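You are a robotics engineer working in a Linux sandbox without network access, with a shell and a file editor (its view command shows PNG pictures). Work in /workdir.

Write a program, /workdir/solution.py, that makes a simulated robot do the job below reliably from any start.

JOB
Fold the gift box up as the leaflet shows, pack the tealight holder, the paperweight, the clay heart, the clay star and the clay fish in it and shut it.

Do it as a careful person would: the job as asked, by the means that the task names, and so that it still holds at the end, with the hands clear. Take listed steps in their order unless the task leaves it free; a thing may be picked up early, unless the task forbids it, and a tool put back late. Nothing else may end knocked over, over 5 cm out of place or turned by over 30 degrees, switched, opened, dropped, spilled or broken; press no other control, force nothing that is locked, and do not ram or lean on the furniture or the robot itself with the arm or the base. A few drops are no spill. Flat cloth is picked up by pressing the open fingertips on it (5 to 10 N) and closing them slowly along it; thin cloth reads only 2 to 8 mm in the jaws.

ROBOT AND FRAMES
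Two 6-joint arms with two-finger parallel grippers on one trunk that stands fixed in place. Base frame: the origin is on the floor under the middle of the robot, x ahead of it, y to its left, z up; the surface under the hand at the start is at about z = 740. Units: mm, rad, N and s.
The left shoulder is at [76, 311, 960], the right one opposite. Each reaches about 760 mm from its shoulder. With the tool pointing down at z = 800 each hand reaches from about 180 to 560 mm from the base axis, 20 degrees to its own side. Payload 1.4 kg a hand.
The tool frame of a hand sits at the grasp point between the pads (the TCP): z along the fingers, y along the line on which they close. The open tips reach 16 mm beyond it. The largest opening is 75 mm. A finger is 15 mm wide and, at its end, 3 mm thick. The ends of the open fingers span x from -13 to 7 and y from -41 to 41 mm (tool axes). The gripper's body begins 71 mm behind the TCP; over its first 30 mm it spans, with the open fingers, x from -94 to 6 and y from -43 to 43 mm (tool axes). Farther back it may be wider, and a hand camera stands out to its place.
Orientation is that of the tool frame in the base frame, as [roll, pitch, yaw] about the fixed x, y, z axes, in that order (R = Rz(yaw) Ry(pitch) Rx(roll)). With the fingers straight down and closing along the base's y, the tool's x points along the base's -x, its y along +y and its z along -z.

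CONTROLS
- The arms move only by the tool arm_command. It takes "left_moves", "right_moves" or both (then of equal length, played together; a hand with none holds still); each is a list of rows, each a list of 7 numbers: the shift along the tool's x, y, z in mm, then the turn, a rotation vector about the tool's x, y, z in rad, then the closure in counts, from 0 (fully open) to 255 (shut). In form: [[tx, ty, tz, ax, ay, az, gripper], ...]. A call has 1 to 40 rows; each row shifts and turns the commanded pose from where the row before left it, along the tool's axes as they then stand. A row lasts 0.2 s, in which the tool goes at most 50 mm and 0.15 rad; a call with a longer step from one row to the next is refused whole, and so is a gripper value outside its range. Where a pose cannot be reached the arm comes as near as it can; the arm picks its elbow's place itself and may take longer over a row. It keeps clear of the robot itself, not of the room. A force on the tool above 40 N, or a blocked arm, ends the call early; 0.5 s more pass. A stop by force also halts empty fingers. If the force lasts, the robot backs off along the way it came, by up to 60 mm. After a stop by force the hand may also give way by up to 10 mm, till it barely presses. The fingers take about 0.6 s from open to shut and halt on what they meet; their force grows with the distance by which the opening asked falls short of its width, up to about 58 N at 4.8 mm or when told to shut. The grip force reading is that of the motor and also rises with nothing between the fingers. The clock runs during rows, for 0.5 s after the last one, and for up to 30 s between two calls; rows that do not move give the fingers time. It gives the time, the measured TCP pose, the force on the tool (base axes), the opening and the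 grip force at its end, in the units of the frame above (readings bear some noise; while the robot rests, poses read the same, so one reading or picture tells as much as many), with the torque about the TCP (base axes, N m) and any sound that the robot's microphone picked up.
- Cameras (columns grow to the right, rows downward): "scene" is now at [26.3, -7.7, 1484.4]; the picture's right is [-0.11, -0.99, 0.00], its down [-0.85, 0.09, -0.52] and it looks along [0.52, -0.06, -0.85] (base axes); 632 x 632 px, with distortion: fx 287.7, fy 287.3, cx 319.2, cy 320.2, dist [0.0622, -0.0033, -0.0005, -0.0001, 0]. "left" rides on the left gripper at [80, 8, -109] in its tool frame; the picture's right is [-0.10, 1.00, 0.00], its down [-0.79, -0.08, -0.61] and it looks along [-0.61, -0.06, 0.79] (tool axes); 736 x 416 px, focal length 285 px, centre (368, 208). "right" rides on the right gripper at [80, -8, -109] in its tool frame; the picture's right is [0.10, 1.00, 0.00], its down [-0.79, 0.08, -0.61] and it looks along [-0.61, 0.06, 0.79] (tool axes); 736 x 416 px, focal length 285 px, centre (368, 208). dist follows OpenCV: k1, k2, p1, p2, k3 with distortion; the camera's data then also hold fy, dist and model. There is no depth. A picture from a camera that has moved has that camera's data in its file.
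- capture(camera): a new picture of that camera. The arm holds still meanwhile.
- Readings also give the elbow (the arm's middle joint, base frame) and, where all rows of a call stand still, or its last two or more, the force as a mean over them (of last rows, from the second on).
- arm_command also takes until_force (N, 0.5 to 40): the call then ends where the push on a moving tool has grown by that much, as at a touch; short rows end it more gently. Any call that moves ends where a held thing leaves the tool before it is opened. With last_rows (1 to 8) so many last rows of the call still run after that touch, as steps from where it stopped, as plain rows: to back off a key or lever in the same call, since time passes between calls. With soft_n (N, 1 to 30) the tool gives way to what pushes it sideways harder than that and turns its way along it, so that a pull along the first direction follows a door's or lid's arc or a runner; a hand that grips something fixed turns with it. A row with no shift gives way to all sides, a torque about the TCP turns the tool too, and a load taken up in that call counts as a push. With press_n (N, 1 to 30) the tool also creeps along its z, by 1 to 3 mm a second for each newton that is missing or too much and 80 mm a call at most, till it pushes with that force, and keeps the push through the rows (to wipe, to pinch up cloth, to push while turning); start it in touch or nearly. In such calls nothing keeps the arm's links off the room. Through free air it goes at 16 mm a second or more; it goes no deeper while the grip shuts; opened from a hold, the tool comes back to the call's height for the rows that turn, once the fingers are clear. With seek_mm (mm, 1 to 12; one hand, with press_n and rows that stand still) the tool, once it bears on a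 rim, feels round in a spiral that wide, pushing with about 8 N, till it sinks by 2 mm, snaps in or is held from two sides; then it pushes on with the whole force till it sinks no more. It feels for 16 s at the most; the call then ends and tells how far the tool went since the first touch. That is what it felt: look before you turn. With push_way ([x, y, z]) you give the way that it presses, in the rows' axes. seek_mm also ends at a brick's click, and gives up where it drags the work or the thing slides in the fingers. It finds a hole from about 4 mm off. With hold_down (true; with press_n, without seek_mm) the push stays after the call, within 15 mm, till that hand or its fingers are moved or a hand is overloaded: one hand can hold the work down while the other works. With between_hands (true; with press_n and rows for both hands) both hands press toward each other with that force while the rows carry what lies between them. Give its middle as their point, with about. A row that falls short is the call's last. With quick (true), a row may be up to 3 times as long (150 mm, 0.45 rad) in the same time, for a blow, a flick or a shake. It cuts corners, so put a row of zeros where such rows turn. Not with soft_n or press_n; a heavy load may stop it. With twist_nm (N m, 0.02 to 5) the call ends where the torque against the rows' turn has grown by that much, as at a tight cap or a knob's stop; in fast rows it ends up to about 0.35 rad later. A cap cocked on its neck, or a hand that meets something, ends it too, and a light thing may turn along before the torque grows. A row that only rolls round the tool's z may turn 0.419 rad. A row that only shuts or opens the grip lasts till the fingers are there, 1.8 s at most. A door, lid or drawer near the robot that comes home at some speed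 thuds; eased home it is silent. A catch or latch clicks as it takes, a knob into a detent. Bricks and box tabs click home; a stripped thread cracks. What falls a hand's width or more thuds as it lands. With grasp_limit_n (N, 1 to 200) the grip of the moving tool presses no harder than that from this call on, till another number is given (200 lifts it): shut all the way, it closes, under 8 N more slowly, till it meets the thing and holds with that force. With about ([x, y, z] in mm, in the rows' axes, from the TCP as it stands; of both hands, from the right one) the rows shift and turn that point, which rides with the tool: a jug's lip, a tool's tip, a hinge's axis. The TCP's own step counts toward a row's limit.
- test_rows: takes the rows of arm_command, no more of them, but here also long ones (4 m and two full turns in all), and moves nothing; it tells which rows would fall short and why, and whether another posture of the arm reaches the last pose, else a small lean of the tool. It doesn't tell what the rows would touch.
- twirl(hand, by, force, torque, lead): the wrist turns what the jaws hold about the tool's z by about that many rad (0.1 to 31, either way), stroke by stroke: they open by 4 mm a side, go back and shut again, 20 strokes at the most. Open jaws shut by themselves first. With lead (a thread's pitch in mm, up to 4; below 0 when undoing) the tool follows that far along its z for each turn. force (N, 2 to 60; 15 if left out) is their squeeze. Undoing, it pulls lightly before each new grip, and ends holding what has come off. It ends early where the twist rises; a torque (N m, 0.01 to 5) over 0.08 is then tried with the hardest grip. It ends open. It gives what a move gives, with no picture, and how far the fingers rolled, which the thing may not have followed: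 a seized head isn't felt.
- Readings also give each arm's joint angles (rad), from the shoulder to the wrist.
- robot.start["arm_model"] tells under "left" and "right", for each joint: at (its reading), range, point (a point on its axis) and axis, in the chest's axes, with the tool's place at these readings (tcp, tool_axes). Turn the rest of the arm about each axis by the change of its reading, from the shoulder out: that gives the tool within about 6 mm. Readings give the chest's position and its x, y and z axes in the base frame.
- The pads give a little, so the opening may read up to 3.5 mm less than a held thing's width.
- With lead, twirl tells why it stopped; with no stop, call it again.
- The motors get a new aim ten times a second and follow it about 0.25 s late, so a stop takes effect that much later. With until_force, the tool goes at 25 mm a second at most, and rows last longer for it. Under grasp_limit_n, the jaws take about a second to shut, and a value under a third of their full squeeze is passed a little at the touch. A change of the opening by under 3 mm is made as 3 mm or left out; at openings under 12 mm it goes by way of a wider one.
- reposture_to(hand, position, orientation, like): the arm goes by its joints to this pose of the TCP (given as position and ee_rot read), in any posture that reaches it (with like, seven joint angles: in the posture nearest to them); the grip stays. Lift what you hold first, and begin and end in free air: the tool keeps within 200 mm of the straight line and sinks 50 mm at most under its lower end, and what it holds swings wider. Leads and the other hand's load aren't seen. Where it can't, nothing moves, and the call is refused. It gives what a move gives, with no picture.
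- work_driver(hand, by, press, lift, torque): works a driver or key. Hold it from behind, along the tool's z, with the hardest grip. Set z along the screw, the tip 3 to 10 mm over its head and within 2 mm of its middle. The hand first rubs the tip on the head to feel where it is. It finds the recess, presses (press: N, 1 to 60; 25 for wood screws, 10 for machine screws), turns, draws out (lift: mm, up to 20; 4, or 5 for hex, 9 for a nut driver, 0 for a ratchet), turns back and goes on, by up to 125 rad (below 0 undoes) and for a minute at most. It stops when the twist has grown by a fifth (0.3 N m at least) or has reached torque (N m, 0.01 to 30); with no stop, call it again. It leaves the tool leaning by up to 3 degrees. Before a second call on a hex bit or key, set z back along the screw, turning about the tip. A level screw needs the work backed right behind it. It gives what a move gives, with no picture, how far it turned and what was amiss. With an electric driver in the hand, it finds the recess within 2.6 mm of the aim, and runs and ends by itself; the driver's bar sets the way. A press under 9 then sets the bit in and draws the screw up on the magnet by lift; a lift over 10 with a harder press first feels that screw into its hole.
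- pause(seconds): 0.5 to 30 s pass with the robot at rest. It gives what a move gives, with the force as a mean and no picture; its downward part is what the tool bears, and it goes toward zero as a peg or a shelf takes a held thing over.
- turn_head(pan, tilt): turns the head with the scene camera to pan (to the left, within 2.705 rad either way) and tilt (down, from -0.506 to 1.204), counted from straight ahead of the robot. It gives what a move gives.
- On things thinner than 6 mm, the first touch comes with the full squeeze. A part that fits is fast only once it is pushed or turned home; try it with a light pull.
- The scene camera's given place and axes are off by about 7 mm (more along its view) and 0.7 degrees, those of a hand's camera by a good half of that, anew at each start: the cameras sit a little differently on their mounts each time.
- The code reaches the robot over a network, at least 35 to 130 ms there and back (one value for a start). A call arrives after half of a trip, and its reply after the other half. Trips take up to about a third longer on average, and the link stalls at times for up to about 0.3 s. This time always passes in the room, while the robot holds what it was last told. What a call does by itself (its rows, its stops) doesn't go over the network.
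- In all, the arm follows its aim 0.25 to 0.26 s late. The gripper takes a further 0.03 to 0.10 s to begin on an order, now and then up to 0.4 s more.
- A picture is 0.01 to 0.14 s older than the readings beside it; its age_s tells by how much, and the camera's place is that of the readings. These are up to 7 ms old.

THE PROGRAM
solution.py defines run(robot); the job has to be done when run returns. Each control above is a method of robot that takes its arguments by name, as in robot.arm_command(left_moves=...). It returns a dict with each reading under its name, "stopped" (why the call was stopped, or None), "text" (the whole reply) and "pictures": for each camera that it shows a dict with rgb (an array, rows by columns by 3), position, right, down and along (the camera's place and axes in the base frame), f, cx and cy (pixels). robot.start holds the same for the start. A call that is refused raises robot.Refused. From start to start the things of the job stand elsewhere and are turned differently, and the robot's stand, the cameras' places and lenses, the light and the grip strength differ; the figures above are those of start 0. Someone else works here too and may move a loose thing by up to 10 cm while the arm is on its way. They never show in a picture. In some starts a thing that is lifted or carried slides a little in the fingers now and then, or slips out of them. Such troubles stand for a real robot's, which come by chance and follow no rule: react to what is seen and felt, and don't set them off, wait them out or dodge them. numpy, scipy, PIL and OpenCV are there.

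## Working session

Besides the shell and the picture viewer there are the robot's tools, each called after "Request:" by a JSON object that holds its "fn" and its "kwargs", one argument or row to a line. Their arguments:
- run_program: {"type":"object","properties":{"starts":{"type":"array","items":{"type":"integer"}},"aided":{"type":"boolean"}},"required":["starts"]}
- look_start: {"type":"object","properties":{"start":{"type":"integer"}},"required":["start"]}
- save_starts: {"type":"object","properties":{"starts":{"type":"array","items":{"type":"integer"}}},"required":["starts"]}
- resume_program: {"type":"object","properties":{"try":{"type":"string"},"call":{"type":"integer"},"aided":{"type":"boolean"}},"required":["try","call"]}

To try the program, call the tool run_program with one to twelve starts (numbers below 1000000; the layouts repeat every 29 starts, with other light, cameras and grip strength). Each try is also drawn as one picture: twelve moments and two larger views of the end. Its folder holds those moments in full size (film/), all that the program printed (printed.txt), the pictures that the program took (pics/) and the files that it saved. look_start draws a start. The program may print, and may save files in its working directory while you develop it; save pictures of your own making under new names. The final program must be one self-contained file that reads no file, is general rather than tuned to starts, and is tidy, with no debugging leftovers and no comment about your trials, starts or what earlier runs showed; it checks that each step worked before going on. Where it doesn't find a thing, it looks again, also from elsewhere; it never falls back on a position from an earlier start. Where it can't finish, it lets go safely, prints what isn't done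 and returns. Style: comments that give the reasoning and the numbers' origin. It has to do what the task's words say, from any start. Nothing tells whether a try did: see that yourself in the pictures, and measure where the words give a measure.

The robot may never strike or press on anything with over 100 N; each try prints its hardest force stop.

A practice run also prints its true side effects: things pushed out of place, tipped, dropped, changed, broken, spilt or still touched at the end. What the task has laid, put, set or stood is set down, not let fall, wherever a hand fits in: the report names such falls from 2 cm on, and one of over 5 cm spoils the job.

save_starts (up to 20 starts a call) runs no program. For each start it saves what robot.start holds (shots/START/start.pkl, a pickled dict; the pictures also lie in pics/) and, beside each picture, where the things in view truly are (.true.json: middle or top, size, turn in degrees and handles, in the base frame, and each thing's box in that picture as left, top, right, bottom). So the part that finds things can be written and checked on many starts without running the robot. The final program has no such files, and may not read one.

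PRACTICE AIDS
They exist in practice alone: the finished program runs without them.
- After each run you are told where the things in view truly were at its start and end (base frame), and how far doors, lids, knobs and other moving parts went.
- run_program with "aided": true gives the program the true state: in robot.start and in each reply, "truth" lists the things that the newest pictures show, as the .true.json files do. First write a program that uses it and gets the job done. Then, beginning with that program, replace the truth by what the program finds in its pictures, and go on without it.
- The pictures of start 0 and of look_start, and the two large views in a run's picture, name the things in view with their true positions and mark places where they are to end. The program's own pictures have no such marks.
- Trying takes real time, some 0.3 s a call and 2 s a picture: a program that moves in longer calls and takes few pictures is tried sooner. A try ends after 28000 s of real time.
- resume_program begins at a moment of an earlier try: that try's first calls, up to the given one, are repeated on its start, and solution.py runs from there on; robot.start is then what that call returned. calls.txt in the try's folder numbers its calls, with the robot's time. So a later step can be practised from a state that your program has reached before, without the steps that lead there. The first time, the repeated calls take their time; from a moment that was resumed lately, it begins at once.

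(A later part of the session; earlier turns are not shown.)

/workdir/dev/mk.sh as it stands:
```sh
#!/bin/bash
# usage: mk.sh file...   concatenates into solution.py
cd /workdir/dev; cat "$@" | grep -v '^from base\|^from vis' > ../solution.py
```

Request:
{"fn": "run_program", "kwargs": {
  "starts": [22,14,15,0,5,20,4,10],
  "aided": true
}}

```text
start 22: the program ran to its end; ended at 524 s after 209 calls; force stops 1, the hardest at 40 N; side effects: none; picture: runs/070_start22/film.png
truly, at the start (base frame, mm): gift box middle [349.0, 9.0, 741.0], turned -174.0 degrees; tealight holder middle [384.0, -489.0, 749.0], turned 94.0 degrees; gift box inside top [349.0, 7.0, 743.0], turned -174.0 degrees; paperweight middle [482.0, -448.0, 749.0], turned 83.0 degrees; clay heart middle [223.0, 355.0, 748.0], turned 31.0 degrees; clay star middle [296.0, 278.0, 748.0], turned 166.0 degrees; clay fish middle [635.0, 208.0, 748.0], turned -89.0 degrees; gift box front wall middle [338.0, 121.0, 741.0], turned to -0.0 degrees (shut 90.0, open 0.0); gift box wall top middle [335.0, 150.0, 741.0], turned to -0.0 degrees (shut 90.0, open 0.0); gift box inner wall middle [332.0, 178.0, 741.0], turned to -0.0 degrees (shut 90.0, open 0.0); gift box right front ear middle [216.0, 109.0, 741.0], turned to -0.0 degrees (shut 90.0, open 0.0); gift box right side middle [227.0, -3.0, 741.0], turned to 0.0 degrees (shut 90.0, open 0.0); gift box left front ear middle [459.0, 133.0, 741.0], turned to -0.0 degrees (shut 90.0, open 0.0); gift box left side middle [470.0, 21.0, 741.0], turned to 0.0 degrees (shut 90.0, open 0.0); gift box right back ear middle [238.0, -114.0, 741.0], turned to 0.0 degrees (shut 90.0, open 0.0); gift box right lid wing middle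 [259.0, -223.0, 741.0], turned to 0.0 degrees (shut 90.0, open 0.0)
truly, at the end (base frame, mm): gift box middle [375.0, 14.0, 741.0], turned -178.0 degrees; tealight holder middle [384.0, -489.0, 749.0], turned 94.0 degrees; gift box inside top [375.0, 12.0, 743.0], turned -178.0 degrees; paperweight middle [482.0, -448.0, 749.0], turned 83.0 degrees; clay heart middle [223.0, 355.0, 748.0], turned 31.0 degrees; clay star middle [296.0, 278.0, 748.0], turned 166.0 degrees; clay fish middle [635.0, 208.0, 748.0], turned -89.0 degrees; gift box lid flap middle [385.0, -308.0, 742.0], turned to 0.0 degrees (shut 90.0, open 0.0); gift box right lid wing middle [270.0, -213.0, 742.0], turned to 0.0 degrees (shut 90.0, open 0.0); gift box lid middle [382.0, -206.0, 741.0], turned to 0.0 degrees (shut 90.0, open 0.0); gift box inner wall middle [370.0, 183.0, 742.0], turned to 0.1 degrees (shut 90.0, open 0.0); gift box left lid wing middle [494.0, -205.0, 742.0], turned to 0.6 degrees (shut 90.0, open 0.0); gift box wall top middle [371.0, 155.0, 742.0], turned to -0.1 degrees (shut 90.0, open 0.0); gift box right front ear middle [271.0, 123.0, 767.0], turned to -0.5 degrees (shut 90.0, open 0.0); gift box right back ear middle [278.0, -101.0, 767.0], turned to -0.5 degrees (shut 90.0, open 0.0); gift box front wall middle [372.0, 126.0, 742.0], turned to 0.1 degrees (shut 90.0, open 0.0)
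truly, parts that move: gift box front wall turns from 90 (shut) to 0 (open) degrees: -0 at the start, -0 to 0.4 on the way, 0.1 at the end; gift box wall top turns from 90 (shut) to 0 (open) degrees: -0 at the start, -0.2 to -0 on the way, -0.1 at the end; gift box inner wall turns from 90 (shut) to 0 (open) degrees: -0 at the start, -0 to 0.2 on the way, 0.1 at the end; gift box right front ear turns from 90 (shut) to 0 (open) degrees: -0 at the start, -9.7 to -0 on the way, -0.5 at the end; gift box right side turns from 90 (shut) to 0 (open) degrees: 0 at the start, 0 to 139.3 on the way, 81.9 at the end; gift box left front ear turns from 90 (shut) to 0 (open) degrees: -0 at the start, -0 to 0.1 on the way, 0.1 at the end; gift box left side turns from 90 (shut) to 0 (open) degrees: 0 at the start, 0 to 9.2 on the way, 7.9 at the end; gift box right back ear turns from 90 (shut) to 0 (open) degrees: 0 at the start, -9.7 to 0.6 on the way, -0.5 at the end

start 14: the program ran to its end; ended at 1110 s after 408 calls; force stops 0; side effects: none; picture: runs/070_start14/film.png
truly, at the start (base frame, mm): gift box middle [481.0, 68.0, 741.0], turned -169.0 degrees; tealight holder middle [411.0, -412.0, 749.0], turned 85.0 degrees; gift box inside top [482.0, 67.0, 743.0], turned -169.0 degrees; paperweight middle [696.0, -373.0, 749.0], turned -143.0 degrees; clay heart middle [471.0, 371.0, 748.0], turned -2.0 degrees; clay star middle [384.0, 308.0, 748.0], turned 85.0 degrees; clay fish middle [586.0, 373.0, 748.0], turned -150.0 degrees; gift box right front ear middle [340.0, 155.0, 741.0], turned to -0.0 degrees (shut 90.0, open 0.0); gift box right side middle [361.0, 45.0, 741.0], turned to 0.0 degrees (shut 90.0, open 0.0); gift box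 front wall middle [460.0, 179.0, 741.0], turned to -0.0 degrees (shut 90.0, open 0.0); gift box wall top middle [454.0, 207.0, 741.0], turned to -0.0 degrees (shut 90.0, open 0.0); gift box inner wall middle [449.0, 235.0, 741.0], turned to -0.0 degrees (shut 90.0, open 0.0); gift box right back ear middle [383.0, -65.0, 741.0], turned to 0.0 degrees (shut 90.0, open 0.0); gift box left front ear middle [579.0, 202.0, 741.0], turned to -0.0 degrees (shut 90.0, open 0.0); gift box back wall middle [503.0, -42.0, 741.0], turned to -0.0 degrees (shut 90.0, open 0.0); gift box lid flap middle [543.0, -247.0, 741.0], turned to 0.0 degrees (shut 90.0, open 0.0)
truly, at the end (base frame, mm): gift box middle [388.0, 3.0, 742.0], turned 179.0 degrees; tealight holder middle [411.0, -412.0, 749.0], turned 85.0 degrees; gift box inside top [388.0, 1.0, 743.0], turned 179.0 degrees; paperweight middle [696.0, -373.0, 749.0], turned -143.0 degrees; clay heart middle [471.0, 371.0, 748.0], turned -2.0 degrees; clay star middle [384.0, 308.0, 748.0], turned 85.0 degrees; clay fish middle [586.0, 373.0, 748.0], turned -150.0 degrees; gift box lid flap middle [385.0, -319.0, 742.0], turned to 0.4 degrees (shut 90.0, open 0.0); gift box right lid wing middle [274.0, -219.0, 742.0], turned to 0.0 degrees (shut 90.0, open 0.0); gift box lid middle [386.0, -216.0, 741.0], turned to 0.1 degrees (shut 90.0, open 0.0); gift box left lid wing middle [481.0, -220.0, 761.0], turned to 81.3 degrees (shut 90.0, open 0.0); gift box right front ear middle [321.0, 87.0, 768.0], turned to 89.6 degrees (shut 90.0, open 0.0); gift box wall top middle [389.0, 87.0, 793.0], turned to 82.7 degrees (shut 90.0, open 0.0); gift box front wall middle [389.0, 90.0, 767.0], turned to 89.5 degrees (shut 90.0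, open 0.0)
truly, parts that move: gift box right front ear turns from 90 (shut) to 0 (open) degrees: -0 at the start, -6.1 to 147.4 on the way, 89.6 at the end; gift box right side turns from 90 (shut) to 0 (open) degrees: 0 at the start, 0 to 137.5 on the way, 88.8 at the end; gift box front wall turns from 90 (shut) to 0 (open) degrees: -0 at the start, -0.3 to 91.3 on the way, 89.5 at the end; gift box wall top turns from 90 (shut) to 0 (open) degrees: -0 at the start, -0.2 to 140.1 on the way, 82.7 at the end; gift box inner wall turns from 90 (shut) to 0 (open) degrees: -0 at the start, -0 to 109 on the way, 96.7 at the end; gift box right back ear turns from 90 (shut) to 0 (open) degrees: 0 at the start, -6 to 161.3 on the way, 91.6 at the end; gift box left front ear turns from 90 (shut) to 0 (open) degrees: -0 at the start, -9.2 to 146.8 on the way, 89.6 at the end; gift box back wall turns from 90 (shut) to 0 (open) degrees: -0 at the start, -1.9 to 0.2 on the way, -0.1 at the end

start 15: the program ran to its end; ended at 1456 s after 553 calls; force stops 0; side effects: none; picture: runs/070_start15/film.png
truly, at the start (base frame, mm): gift box middle [484.0, 75.0, 741.0], turned 172.0 degrees; tealight holder middle [413.0, -497.0, 749.0], turned 97.0 degrees; gift box inside top [484.0, 74.0, 743.0], turned 172.0 degrees; paperweight middle [643.0, -338.0, 749.0], turned -160.0 degrees; clay heart middle [421.0, 387.0, 748.0], turned 126.0 degrees; clay star middle [701.0, 327.0, 748.0], turned 129.0 degrees; clay fish middle [768.0, 234.0, 748.0], turned -109.0 degrees; gift box lid flap middle [438.0, -243.0, 741.0], turned to 0.0 degrees (shut 90.0, open 0.0); gift box right lid wing middle [342.0, -129.0, 741.0], turned to 0.0 degrees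 (shut 90.0, open 0.0); gift box right front ear middle [379.0, 204.0, 741.0], turned to -0.0 degrees (shut 90.0, open 0.0); gift box inner wall middle [508.0, 243.0, 741.0], turned to -0.0 degrees (shut 90.0, open 0.0); gift box lid middle [453.0, -142.0, 741.0], turned to 0.0 degrees (shut 90.0, open 0.0)
truly, at the end (base frame, mm): gift box middle [418.0, 11.0, 742.0], turned 179.0 degrees; tealight holder middle [413.0, -497.0, 749.0], turned 97.0 degrees; gift box inside top [418.0, 9.0, 743.0], turned 179.0 degrees; paperweight middle [643.0, -338.0, 749.0], turned -160.0 degrees; clay heart middle [421.0, 387.0, 748.0], turned 126.0 degrees; clay star middle [564.0, 336.0, 748.0], turned 128.0 degrees; clay fish middle [770.0, 234.0, 748.0], turned -110.0 degrees; gift box lid flap middle [415.0, -304.0, 757.0], turned to 48.9 degrees (shut 90.0, open 0.0); gift box right lid wing middle [323.0, -211.0, 761.0], turned to 87.9 degrees (shut 90.0, open 0.0); gift box lid middle [416.0, -209.0, 741.0], turned to 0.0 degrees (shut 90.0, open 0.0); gift box left lid wing middle [506.0, -213.0, 761.0], turned to 96.5 degrees (shut 90.0, open 0.0)
truly, parts that move: gift box lid flap turns from 90 (shut) to 0 (open) degrees: 0 at the start, -0.1 to 85.4 on the way, 48.9 at the end; gift box right lid wing turns from 90 (shut) to 0 (open) degrees: 0 at the start, 0 to 148.2 on the way, 87.9 at the end; gift box right front ear turns from 90 (shut) to 0 (open) degrees: -0 at the start, -24.3 to 146.3 on the way, 89.6 at the end; gift box inner wall turns from 90 (shut) to 0 (open) degrees: -0 at the start, -0 to 108.6 on the way, 97.2 at the end; gift box lid turns from 90 (shut) to 0 (open) degrees: 0 at the start, -0.2 to 1.6 on the way, 0 at the end; gift box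 wall top turns from 90 (shut) to 0 (open) degrees: -0 at the start, -0.2 to 135.8 on the way, 81.9 at the end; gift box front wall turns from 90 (shut) to 0 (open) degrees: -0 at the start, -0.3 to 91 on the way, 89.5 at the end; gift box right side turns from 90 (shut) to 0 (open) degrees: 0 at the start, 0 to 144.9 on the way, 88.8 at the end

start 0: the program ran to its end; ended at 1276 s after 476 calls; force stops 0; side effects: none; picture: runs/070_start0/film.png
truly, at the start (base frame, mm): gift box middle [453.0, 62.0, 741.0], turned 161.0 degrees; tealight holder middle [493.0, -417.0, 749.0], turned -13.0 degrees; gift box inside top [452.0, 61.0, 743.0], turned 161.0 degrees; paperweight middle [516.0, -304.0, 749.0], turned 109.0 degrees; clay heart middle [504.0, 336.0, 748.0], turned 65.0 degrees; clay star middle [642.0, 40.0, 748.0], turned 112.0 degrees; clay fish middle [680.0, 167.0, 748.0], turned -72.0 degrees; gift box right lid wing middle [275.0, -112.0, 741.0], turned to 0.0 degrees (shut 90.0, open 0.0); gift box lid middle [382.0, -145.0, 741.0], turned to 0.0 degrees (shut 90.0, open 0.0); gift box right back ear middle [301.0, -4.0, 741.0], turned to 0.0 degrees (shut 90.0, open 0.0); gift box lid flap middle [348.0, -242.0, 741.0], turned to 0.0 degrees (shut 90.0, open 0.0); gift box back wall middle [416.0, -44.0, 741.0], turned to -0.0 degrees (shut 90.0, open 0.0); gift box left lid wing middle [486.0, -185.0, 741.0], turned to 0.0 degrees (shut 90.0, open 0.0); gift box left back ear middle [532.0, -83.0, 741.0], turned to 0.0 degrees (shut 90.0, open 0.0); gift box right side middle [337.0, 102.0, 741.0], turned to 0.0 degrees (shut 90.0, open 0.0); gift box left side middle [568.0, 23.0, 741.0], turned to 0.0 degrees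 (shut 90.0, open 0.0)
truly, at the end (base frame, mm): gift box middle [402.0, -30.0, 741.0], turned 176.0 degrees; tealight holder middle [460.0, -459.0, 749.0], turned -23.0 degrees; gift box inside top [402.0, -32.0, 743.0], turned 176.0 degrees; paperweight middle [369.0, -459.0, 749.0], turned 80.0 degrees; clay heart middle [504.0, 336.0, 748.0], turned 65.0 degrees; clay star middle [650.0, 5.0, 748.0], turned 90.0 degrees; clay fish middle [680.0, 167.0, 748.0], turned -72.0 degrees; gift box lid flap middle [381.0, -351.0, 742.0], turned to 0.2 degrees (shut 90.0, open 0.0); gift box right lid wing middle [276.0, -245.0, 742.0], turned to 0.1 degrees (shut 90.0, open 0.0); gift box lid middle [387.0, -249.0, 741.0], turned to -0.0 degrees (shut 90.0, open 0.0); gift box left lid wing middle [499.0, -260.0, 744.0], turned to 5.8 degrees (shut 90.0, open 0.0); gift box back wall middle [395.0, -142.0, 741.0], turned to 0.0 degrees (shut 90.0, open 0.0); gift box right back ear middle [328.0, -106.0, 768.0], turned to 95.5 degrees (shut 90.0, open 0.0)
truly, parts that move: gift box right lid wing turns from 90 (shut) to 0 (open) degrees: 0 at the start, 0 to 0.1 on the way, 0.1 at the end; gift box lid turns from 90 (shut) to 0 (open) degrees: 0 at the start, -0.1 to 1 on the way, -0 at the end; gift box right back ear turns from 90 (shut) to 0 (open) degrees: 0 at the start, -13.6 to 161.1 on the way, 95.5 at the end; gift box lid flap turns from 90 (shut) to 0 (open) degrees: 0 at the start, -0.1 to 0.2 on the way, 0.2 at the end; gift box back wall turns from 90 (shut) to 0 (open) degrees: -0 at the start, -1.3 to 0.2 on the way, 0 at the end; gift box left lid wing turns from 90 (shut) to 0 (open) degrees: 0 at the start, -0.5 to 24 on the way, 5.8 at the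 end; gift box left back ear turns from 90 (shut) to 0 (open) degrees: 0 at the start, -12.4 to 155.6 on the way, 90.9 at the end; gift box right side turns from 90 (shut) to 0 (open) degrees: 0 at the start, 0 to 141.1 on the way, 88.3 at the end

start 5: the program ran to its end; ended at 465 s after 173 calls; force stops 1, the hardest at 40 N; side effects: none; picture: runs/070_start5/film.png
truly, at the start (base frame, mm): gift box middle [403.0, 32.0, 741.0], turned 168.0 degrees; tealight holder middle [416.0, -411.0, 749.0], turned 24.0 degrees; gift box inside top [403.0, 30.0, 743.0], turned 168.0 degrees; paperweight middle [269.0, -363.0, 749.0], turned 143.0 degrees; clay heart middle [280.0, 313.0, 748.0], turned 90.0 degrees; clay star middle [439.0, 317.0, 748.0], turned 133.0 degrees; clay fish middle [221.0, 392.0, 748.0], turned -80.0 degrees; gift box back wall middle [380.0, -78.0, 741.0], turned to -0.0 degrees (shut 90.0, open 0.0); gift box inner wall middle [437.0, 198.0, 741.0], turned to -0.0 degrees (shut 90.0, open 0.0); gift box right back ear middle [261.0, -53.0, 741.0], turned to 0.0 degrees (shut 90.0, open 0.0); gift box wall top middle [432.0, 170.0, 741.0], turned to -0.0 degrees (shut 90.0, open 0.0); gift box right front ear middle [306.0, 167.0, 741.0], turned to -0.0 degrees (shut 90.0, open 0.0); gift box lid middle [358.0, -183.0, 741.0], turned to 0.0 degrees (shut 90.0, open 0.0); gift box front wall middle [426.0, 142.0, 741.0], turned to -0.0 degrees (shut 90.0, open 0.0); gift box right lid wing middle [248.0, -163.0, 741.0], turned to 0.0 degrees (shut 90.0, open 0.0); gift box right side middle [283.0, 57.0, 741.0], turned to 0.0 degrees (shut 90.0, open 0.0)
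truly, at the end (base frame, mm): gift box middle [395.0, 17.0, 741.0], turned 179.0 degrees; tealight holder middle [416.0, -411.0, 749.0], turned 24.0 degrees; gift box inside top [395.0, 15.0, 743.0], turned 179.0 degrees; paperweight middle [269.0, -363.0, 749.0], turned 143.0 degrees; clay heart middle [280.0, 313.0, 748.0], turned 90.0 degrees; clay star middle [439.0, 317.0, 748.0], turned 133.0 degrees; clay fish middle [221.0, 392.0, 748.0], turned -80.0 degrees; gift box lid flap middle [388.0, -305.0, 742.0], turned to 0.0 degrees (shut 90.0, open 0.0); gift box right lid wing middle [278.0, -203.0, 742.0], turned to 0.1 degrees (shut 90.0, open 0.0); gift box lid middle [390.0, -202.0, 741.0], turned to 0.0 degrees (shut 90.0, open 0.0); gift box inner wall middle [399.0, 186.0, 742.0], turned to 0.1 degrees (shut 90.0, open 0.0); gift box right front ear middle [296.0, 132.0, 766.0], turned to -1.1 degrees (shut 90.0, open 0.0); gift box wall top middle [399.0, 158.0, 742.0], turned to -0.2 degrees (shut 90.0, open 0.0); gift box left lid wing middle [502.0, -208.0, 742.0], turned to 0.0 degrees (shut 90.0, open 0.0); gift box front wall middle [398.0, 129.0, 742.0], turned to 0.1 degrees (shut 90.0, open 0.0); gift box right back ear middle [291.0, -93.0, 766.0], turned to -1.1 degrees (shut 90.0, open 0.0)
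truly, parts that move: gift box back wall turns from 90 (shut) to 0 (open) degrees: -0 at the start, -0 to 0.1 on the way, -0 at the end; gift box inner wall turns from 90 (shut) to 0 (open) degrees: -0 at the start, -0 to 0.2 on the way, 0.1 at the end; gift box right back ear turns from 90 (shut) to 0 (open) degrees: 0 at the start, -1.2 to 0.6 on the way, -1.1 at the end; gift box wall top turns from 90 (shut) to 0 (open) degrees: -0 at the start, -0.2 to -0 on the way, -0.2 at the end; gift box right front ear turns from 90 (shut) to 0 (open) degrees: -0 at the start, -1.2 to 0.2 on the way, -1.1 at the end; gift box lid turns from 90 (shut) to 0 (open) degrees: 0 at the start, -0.1 to 0 on the way, 0 at the end; gift box front wall turns from 90 (shut) to 0 (open) degrees: -0 at the start, -0 to 0.4 on the way, 0.1 at the end; gift box right lid wing turns from 90 (shut) to 0 (open) degrees: 0 at the start, 0 to 0.1 on the way, 0.1 at the end

start 20: the program ran to its end; ended at 484 s after 177 calls; force stops 0; side effects: none; picture: runs/070_start20/film.png
truly, at the start (base frame, mm): gift box middle [471.0, 10.0, 741.0], turned -177.0 degrees; tealight holder middle [374.0, -436.0, 749.0], turned -5.0 degrees; gift box inside top [471.0, 8.0, 743.0], turned -177.0 degrees; paperweight middle [628.0, -410.0, 749.0], turned 0.0 degrees; clay heart middle [577.0, 281.0, 748.0], turned -18.0 degrees; clay star middle [382.0, 244.0, 748.0], turned -1.0 degrees; clay fish middle [749.0, 169.0, 748.0], turned 42.0 degrees; gift box right back ear middle [354.0, -107.0, 741.0], turned to 0.0 degrees (shut 90.0, open 0.0); gift box right lid wing middle [369.0, -217.0, 741.0], turned to 0.0 degrees (shut 90.0, open 0.0); gift box right front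 ear middle [344.0, 117.0, 741.0], turned to -0.0 degrees (shut 90.0, open 0.0); gift box right side middle [349.0, 5.0, 741.0], turned to 0.0 degrees (shut 90.0, open 0.0); gift box wall top middle [464.0, 151.0, 741.0], turned to -0.0 degrees (shut 90.0, open 0.0); gift box front wall middle [466.0, 122.0, 741.0], turned to -0.0 degrees (shut 90.0, open 0.0); gift box inner wall middle [463.0, 180.0, 741.0], turned to -0.0 degrees (shut 90.0, open 0.0); gift box lid middle [480.0, -209.0, 741.0], turned to 0.0 degrees (shut 90.0, open 0.0); gift box back wall middle [476.0, -102.0, 741.0], turned to -0.0 degrees (shut 90.0, open 0.0)
truly, at the end (base frame, mm): gift box middle [395.0, 17.0, 741.0], turned 179.0 degrees; tealight holder middle [374.0, -436.0, 749.0], turned -5.0 degrees; gift box inside top [395.0, 15.0, 743.0], turned 179.0 degrees; paperweight middle [628.0, -410.0, 749.0], turned 0.0 degrees; clay heart middle [577.0, 281.0, 748.0], turned -18.0 degrees; clay star middle [375.0, 387.0, 748.0], turned 19.0 degrees; clay fish middle [749.0, 169.0, 748.0], turned 42.0 degrees; gift box lid flap middle [391.0, -305.0, 741.0], turned to -0.0 degrees (shut 90.0, open 0.0); gift box right lid wing middle [280.0, -204.0, 742.0], turned to 0.1 degrees (shut 90.0, open 0.0); gift box lid middle [392.0, -202.0, 742.0], turned to -0.0 degrees (shut 90.0, open 0.0); gift box inner wall middle [397.0, 186.0, 742.0], turned to 0.1 degrees (shut 90.0, open 0.0); gift box left lid wing middle [504.0, -207.0, 742.0], turned to 0.1 degrees (shut 90.0, open 0.0); gift box right front ear middle [296.0, 130.0, 767.0], turned to -0.4 degrees (shut 90.0, open 0.0); gift box wall top middle [396.0, 158.0, 742.0], turned to -0.1 degrees (shut 90.0, open 0.0); gift box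 front wall middle [396.0, 129.0, 742.0], turned to 0.3 degrees (shut 90.0, open 0.0); gift box right back ear middle [294.0, -94.0, 767.0], turned to -0.4 degrees (shut 90.0, open 0.0)
truly, parts that move: gift box right back ear turns from 90 (shut) to 0 (open) degrees: 0 at the start, -13.8 to 0 on the way, -0.4 at the end; gift box right lid wing turns from 90 (shut) to 0 (open) degrees: 0 at the start, 0 to 0.1 on the way, 0.1 at the end; gift box right front ear turns from 90 (shut) to 0 (open) degrees: -0 at the start, -13.8 to -0 on the way, -0.4 at the end; gift box right side turns from 90 (shut) to 0 (open) degrees: 0 at the start, 0 to 141.2 on the way, 83.3 at the end; gift box wall top turns from 90 (shut) to 0 (open) degrees: -0 at the start, -0.2 to -0 on the way, -0.1 at the end; gift box front wall turns from 90 (shut) to 0 (open) degrees: -0 at the start, -0 to 0.5 on the way, 0.3 at the end; gift box inner wall turns from 90 (shut) to 0 (open) degrees: -0 at the start, -0 to 0.2 on the way, 0.1 at the end; gift box lid turns from 90 (shut) to 0 (open) degrees: 0 at the start, -0.2 to 0 on the way, -0 at the end

start 4: the program ran to its end; ended at 214 s after 101 calls; force stops 0; side effects: none; picture: runs/070_start4/film.png
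truly, at the start (base frame, mm): gift box middle [480.0, 117.0, 741.0], turned -157.0 degrees; tealight holder middle [457.0, -325.0, 749.0], turned -98.0 degrees; gift box inside top [480.0, 116.0, 743.0], turned -157.0 degrees; paperweight middle [730.0, -304.0, 749.0], turned -57.0 degrees; clay heart middle [419.0, 468.0, 748.0], turned -175.0 degrees; clay star middle [625.0, 493.0, 748.0], turned -19.0 degrees; clay fish middle [490.0, 379.0, 748.0], turned -22.0 degrees; gift box right side middle [367.0, 69.0, 741.0], turned to 0.0 degrees (shut 90.0, open 0.0); gift box right back ear middle [412.0, -34.0, 741.0], turned to 0.0 degrees (shut 90.0, open 0.0); gift box right front ear middle [323.0, 172.0, 741.0], turned to -0.0 degrees (shut 90.0, open 0.0); gift box right lid wing middle [465.0, -131.0, 741.0], turned to 0.0 degrees (shut 90.0, open 0.0); gift box back wall middle [524.0, 14.0, 741.0], turned to -0.0 degrees (shut 90.0, open 0.0); gift box lid middle [566.0, -84.0, 741.0], turned to 0.0 degrees (shut 90.0, open 0.0); gift box front wall middle [435.0, 220.0, 741.0], turned to -0.0 degrees (shut 90.0, open 0.0); gift box wall top middle [424.0, 247.0, 741.0], turned to -0.0 degrees (shut 90.0, open 0.0); gift box inner wall middle [413.0, 273.0, 741.0], turned to -0.0 degrees (shut 90.0, open 0.0)
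truly, at the end (base frame, mm): gift box middle [480.0, 117.0, 741.0], turned -157.0 degrees; tealight holder middle [457.0, -325.0, 749.0], turned -98.0 degrees; gift box inside top [480.0, 116.0, 743.0], turned -157.0 degrees; paperweight middle [730.0, -304.0, 749.0], turned -57.0 degrees; clay heart middle [419.0, 468.0, 748.0], turned -175.0 degrees; clay star middle [625.0, 493.0, 748.0], turned -19.0 degrees; clay fish middle [490.0, 379.0, 748.0], turned -22.0 degrees; gift box inner wall middle [413.0, 273.0, 741.0], turned to -0.0 degrees (shut 90.0, open 0.0); gift box wall top middle [424.0, 247.0, 741.0], turned to -0.0 degrees (shut 90.0, open 0.0); gift box front wall middle [435.0, 220.0, 741.0], turned to -0.0 degrees (shut 90.0, open 0.0); gift box right front ear middle [323.0, 172.0, 741.0], turned to -0.0 degrees (shut 90.0, open 0.0); gift box left front ear middle [547.0, 269.0, 741.0], turned to -0.0 degrees (shut 90.0, open 0.0); gift box right lid wing middle [465.0, -131.0, 741.0], turned to 0.0 degrees (shut 90.0, open 0.0)
truly, parts that move: gift box right side turns from 90 (shut) to 0 (open) degrees: 0 at the start, 0 to 0 on the way, 0 at the end; gift box right back ear turns from 90 (shut) to 0 (open) degrees: 0 at the start, 0 to 0 on the way, 0 at the end; gift box right front ear turns from 90 (shut) to 0 (open) degrees: -0 at the start, -0 to -0 on the way, -0 at the end; gift box right lid wing turns from 90 (shut) to 0 (open) degrees: 0 at the start, 0 to 0 on the way, 0 at the end; gift box back wall turns from 90 (shut) to 0 (open) degrees: -0 at the start, -0 to -0 on the way, -0 at the end; gift box lid turns from 90 (shut) to 0 (open) degrees: 0 at the start, 0 to 0 on the way, 0 at the end; gift box front wall turns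 from 90 (shut) to 0 (open) degrees: -0 at the start, -0 to -0 on the way, -0 at the end; gift box wall top turns from 90 (shut) to 0 (open) degrees: -0 at the start, -0 to -0 on the way, -0 at the end

start 10: the program ran to its end; ended at 513 s after 202 calls; force stops 0; side effects: none; picture: runs/070_start10/film.png
truly, at the start (base frame, mm): gift box middle [439.0, 125.0, 741.0], turned 154.0 degrees; tealight holder middle [750.0, -305.0, 749.0], turned 3.0 degrees; gift box inside top [438.0, 124.0, 743.0], turned 154.0 degrees; paperweight middle [434.0, -492.0, 749.0], turned -91.0 degrees; clay heart middle [341.0, 372.0, 748.0], turned -44.0 degrees; clay star middle [695.0, 285.0, 748.0], turned -36.0 degrees; clay fish middle [444.0, 429.0, 748.0], turned -167.0 degrees; gift box right lid wing middle [242.0, -27.0, 741.0], turned to 0.0 degrees (shut 90.0, open 0.0); gift box right side middle [329.0, 178.0, 741.0], turned to 0.0 degrees (shut 90.0, open 0.0); gift box lid middle [344.0, -72.0, 741.0], turned to -0.0 degrees (shut 90.0, open 0.0); gift box right front ear middle [378.0, 280.0, 741.0], turned to -0.0 degrees (shut 90.0, open 0.0); gift box lid flap middle [300.0, -165.0, 741.0], turned to 0.0 degrees (shut 90.0, open 0.0); gift box right back ear middle [281.0, 77.0, 741.0], turned to 0.0 degrees (shut 90.0, open 0.0); gift box back wall middle [391.0, 24.0, 741.0], turned to -0.0 degrees (shut 90.0, open 0.0); gift box front wall middle [488.0, 227.0, 741.0], turned to -0.0 degrees (shut 90.0, open 0.0); gift box wall top middle [500.0, 253.0, 741.0], turned to -0.0 degrees (shut 90.0, open 0.0)
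truly, at the end (base frame, mm): gift box middle [392.0, 4.0, 741.0], turned 179.0 degrees; tealight holder middle [750.0, -305.0, 749.0], turned 3.0 degrees; gift box inside top [392.0, 3.0, 743.0], turned 179.0 degrees; paperweight middle [434.0, -492.0, 749.0], turned -91.0 degrees; clay heart middle [341.0, 372.0, 748.0], turned -44.0 degrees; clay star middle [695.0, 285.0, 748.0], turned -36.0 degrees; clay fish middle [444.0, 429.0, 748.0], turned -167.0 degrees; gift box lid flap middle [388.0, -317.0, 741.0], turned to -0.0 degrees (shut 90.0, open 0.0); gift box right lid wing middle [277.0, -217.0, 742.0], turned to 0.0 degrees (shut 90.0, open 0.0); gift box lid middle [389.0, -215.0, 742.0], turned to -0.0 degrees (shut 90.0, open 0.0); gift box inner wall middle [394.0, 174.0, 742.0], turned to 0.1 degrees (shut 90.0, open 0.0); gift box right front ear middle [293.0, 118.0, 767.0], turned to -0.6 degrees (shut 90.0, open 0.0); gift box left lid wing middle [501.0, -220.0, 742.0], turned to 0.1 degrees (shut 90.0, open 0.0); gift box wall top middle [394.0, 145.0, 742.0], turned to -0.1 degrees (shut 90.0, open 0.0); gift box right back ear middle [291.0, -106.0, 767.0], turned to -0.5 degrees (shut 90.0, open 0.0); gift box front wall middle [393.0, 117.0, 742.0], turned to 0.1 degrees (shut 90.0, open 0.0)
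truly, parts that move: gift box right lid wing turns from 90 (shut) to 0 (open) degrees: 0 at the start, 0 to 0 on the way, 0 at the end; gift box right side turns from 90 (shut) to 0 (open) degrees: 0 at the start, 0 to 140.1 on the way, 82.8 at the end; gift box lid turns from 90 (shut) to 0 (open) degrees: -0 at the start, -0.2 to -0 on the way, -0 at the end; gift box right front ear turns from 90 (shut) to 0 (open) degrees: -0 at the start, -11.4 to -0 on the way, -0.6 at the end; gift box lid flap turns from 90 (shut) to 0 (open) degrees: 0 at the start, -0.1 to 0 on the way, -0 at the end; gift box right back ear turns from 90 (shut) to 0 (open) degrees: 0 at the start, -11.4 to 0.1 on the way, -0.5 at the end; gift box back wall turns from 90 (shut) to 0 (open) degrees: -0 at the start, -0 to 0.2 on the way, 0 at the end; gift box front wall turns from 90 (shut) to 0 (open) degrees: -0 at the start, -0 to 0.3 on the way, 0.1 at the end
```

```bash
cd /workdir; dev/s 070
```

```text
start0 1049s/1433r looks 4:4 6:4 9:5 11:6 12:7 | 4:left 4:T[stopped in row 6 (right hand): the held ] 6:T[the edge of the far side slipped out of ]x2 11:leftx2 12:T[the edge of the far wing slipped out of ] 12:T[stopped in row 12 (left hand): the arm w]x3 12:T[stopped in row 13 (left hand): the arm w] 12:T[stopped in row 12 (left hand): the arm w] FAILED Trouble('could not fold the far wing up')
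start4 121s/143r looks 4:3 5:7 | 4:T[the right hand has no room to slide the ] 4:err97.7,103.3,-20.8 4:T[the right hand has no room to slide the ]x2 5:T[the box is no longer where it was]x3 5:err99.5,99.7,-21.6 5:T[the right hand has no room to slide the ] 5:err96.1,103.8,-20.4 5:T[the box is no longer where it was]x3 5:err97.3,102.7,-20.7 FAILED Trouble('the edge of the near side does not come up')
start5 256s/310r looks 5:3 6:6 | 5:T[stopped in row 4 (left hand): the force ] 6:T[the edge of the far side slipped out of ] 6:T[stopped in row 23 (left hand): the arm w] 6:T[the edge of the far side slipped out of ] 6:T[stopped in row 23 (left hand): the arm w] 6:T[the edge of the far side slipped out of ] 6:T[stopped in row 24 (left hand): the arm w] FAILED Trouble('the edge of the far side does not come up')
start10 252s/299r looks 4:2 6:8 | 6:T[the edge of the far side slipped out of ] 6:T[stopped in row 23 (left hand): the arm w] 6:T[the edge of the far side slipped out of ]x4 FAILED Trouble('the edge of the far side does not come up')
start14 824s/1138r looks 6:5 12:7 | 6:T[the edge of the far side slipped out of ] 6:T[stopped in row 23 (left hand): the arm w] 11:leftx3 12:T[the edge of the far wing slipped out of ] 12:T[stopped in row 12 (left hand): the arm w]x2 FAILED Trouble('could not fold the far wing up')
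start15 1330s/1928r looks 4:3 6:6 9:3 10:2 12:3 13:4 15:6 | 1:miss 6:T[the edge of the far side slipped out of ] 6:T[stopped in row 1 (left hand): the arm wa] 6:err-4.5,-0.3,1.5 11:leftx2 12:T[the edge of the far wing slipped out of ] 15:T[stopped in row 21 (left hand): the arm w] FAILED Trouble('the clay fish is not in the box')
start20 255s/310r looks 4:2 6:7 | 6:T[stopped in row 23 (right hand): the arm ]x2 6:T[stopped in row 24 (right hand): the arm ] 6:T[stopped in row 23 (right hand): the arm ] 6:T[the edge of the far side slipped out of ] 6:T[stopped in row 24 (right hand): the arm ] FAILED Trouble('the edge of the far side does not come up')
start22 266s/315r looks 4:2 5:3 6:8 | 5:T[stopped in row 3 (right hand): the force] 6:T[the edge of the far side slipped out of ]x3 6:T[stopped in row 23 (left hand): the arm w] 6:T[the edge of the far side slipped out of ]x2 FAILED Trouble('the edge of the far side does not come up')
```

```bash
cd /workdir && ls && wc -l src/* && cat src/mk.sh && cat dev/s && cat dev/o
```

```text
dev
pics
runs
shots
solution.py
src
start0
tmp
   337 src/1core.py
   452 src/2see.py
   243 src/3station.py
   235 src/4pack.py
   431 src/5fold.py
   167 src/6lid.py
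    13 src/7main.py
    58 src/dev.py
     6 src/mk.sh
  1942 total
#!/bin/bash
# mk.sh [UPTO [RUN INDEX]]  dev build (EXP=file appends an experiment);   mk.sh final  -> clean solution.py
cd /workdir/src
if [ "$1" = final ]; then cat [1-7]*.py | grep -v '# DEV' > ../solution.py; exit; fi
{ cat [1-6]*.py dev.py; echo "UPTO = ${1:-None}"; [ -n "$2" ] && echo "FROM = ('$2', $3)" || echo "FROM = None"; [ -n "$EXP" ] && cat ../$EXP; } > ../solution.py
exit 0
#!/usr/bin/env python
"""s RUN: one summary per start"""
import sys, glob, re
for d in sorted(glob.glob(f'/workdir/runs/{sys.argv[1]}*'), key=lambda d: int(d.split('start')[1])):
    try: L = open(d + '/out.txt').read().split('\n')
    except OSError: print(d, 'no log'); continue
    out, step, looks, times = [], None, {}, ''
    for l in L:
        m = re.match(r'== (\d+) .*call (\d+), (\d+) s, real (\d+), near (-?\d+)', l)
        if m:
            if int(m[5]) < 0: out.append(f'{step}:near{m[5]}')
            step = int(m[1]); looks[step] = 0; times = f'{m[3]}s/{m[4]}r'
        elif l.startswith(' look'):
            looks[step] += 1
            e = re.search(r'err \[ *(-?[\d.]+) +(-?[\d.]+) *\] (-?[\d.]+)', l)
            if e and (max(abs(float(e[1])), abs(float(e[2]))) > 3 or abs(float(e[3])) > 2.5): out.append(f'{step}:err{e[1]},{e[2]},{e[3]}')
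        elif l.startswith('TROUBLE'): out.append(f'{step}:T[{l[8:48]}]')
        elif '!! miss' in l: out.append(f'{step}:miss')
        elif 'thud' in l: out.append(f'{step}:thud')
        elif 'left the tool' in l: out.append(f'{step}:left')
        elif l.startswith('== '): out.append(l[3:130])
    o = []
    for x in out:
        if o and o[-1][0] == x: o[-1][1] += 1
        else: o.append([x, 1])
    usual = {3: 1, 4: 1, 5: 2, 6: 2, 11: 5, 12: 2, 13: 2, 14: 2, 20: 2}
    print(d.split('_')[-1], times, 'looks', ' '.join(f'{k}:{v}' for k, v in looks.items() if k > 2 and v != usual.get(k, 1)), '|', ' '.join(x + (f'x{n}' if n > 1 else '') for x, n in o[:14] + o[14:][-1:]))
#!/bin/bash
# o [RUN]: dev log of the last (or given) run
if [ -n "$1" ]; then d=$(ls -d /workdir/runs/$1* | tail -1); else d=$(ls -d /workdir/runs/* | tail -1); fi; date +%H:%M; cat $d/out.txt; tail -8 $d/printed.txt
```

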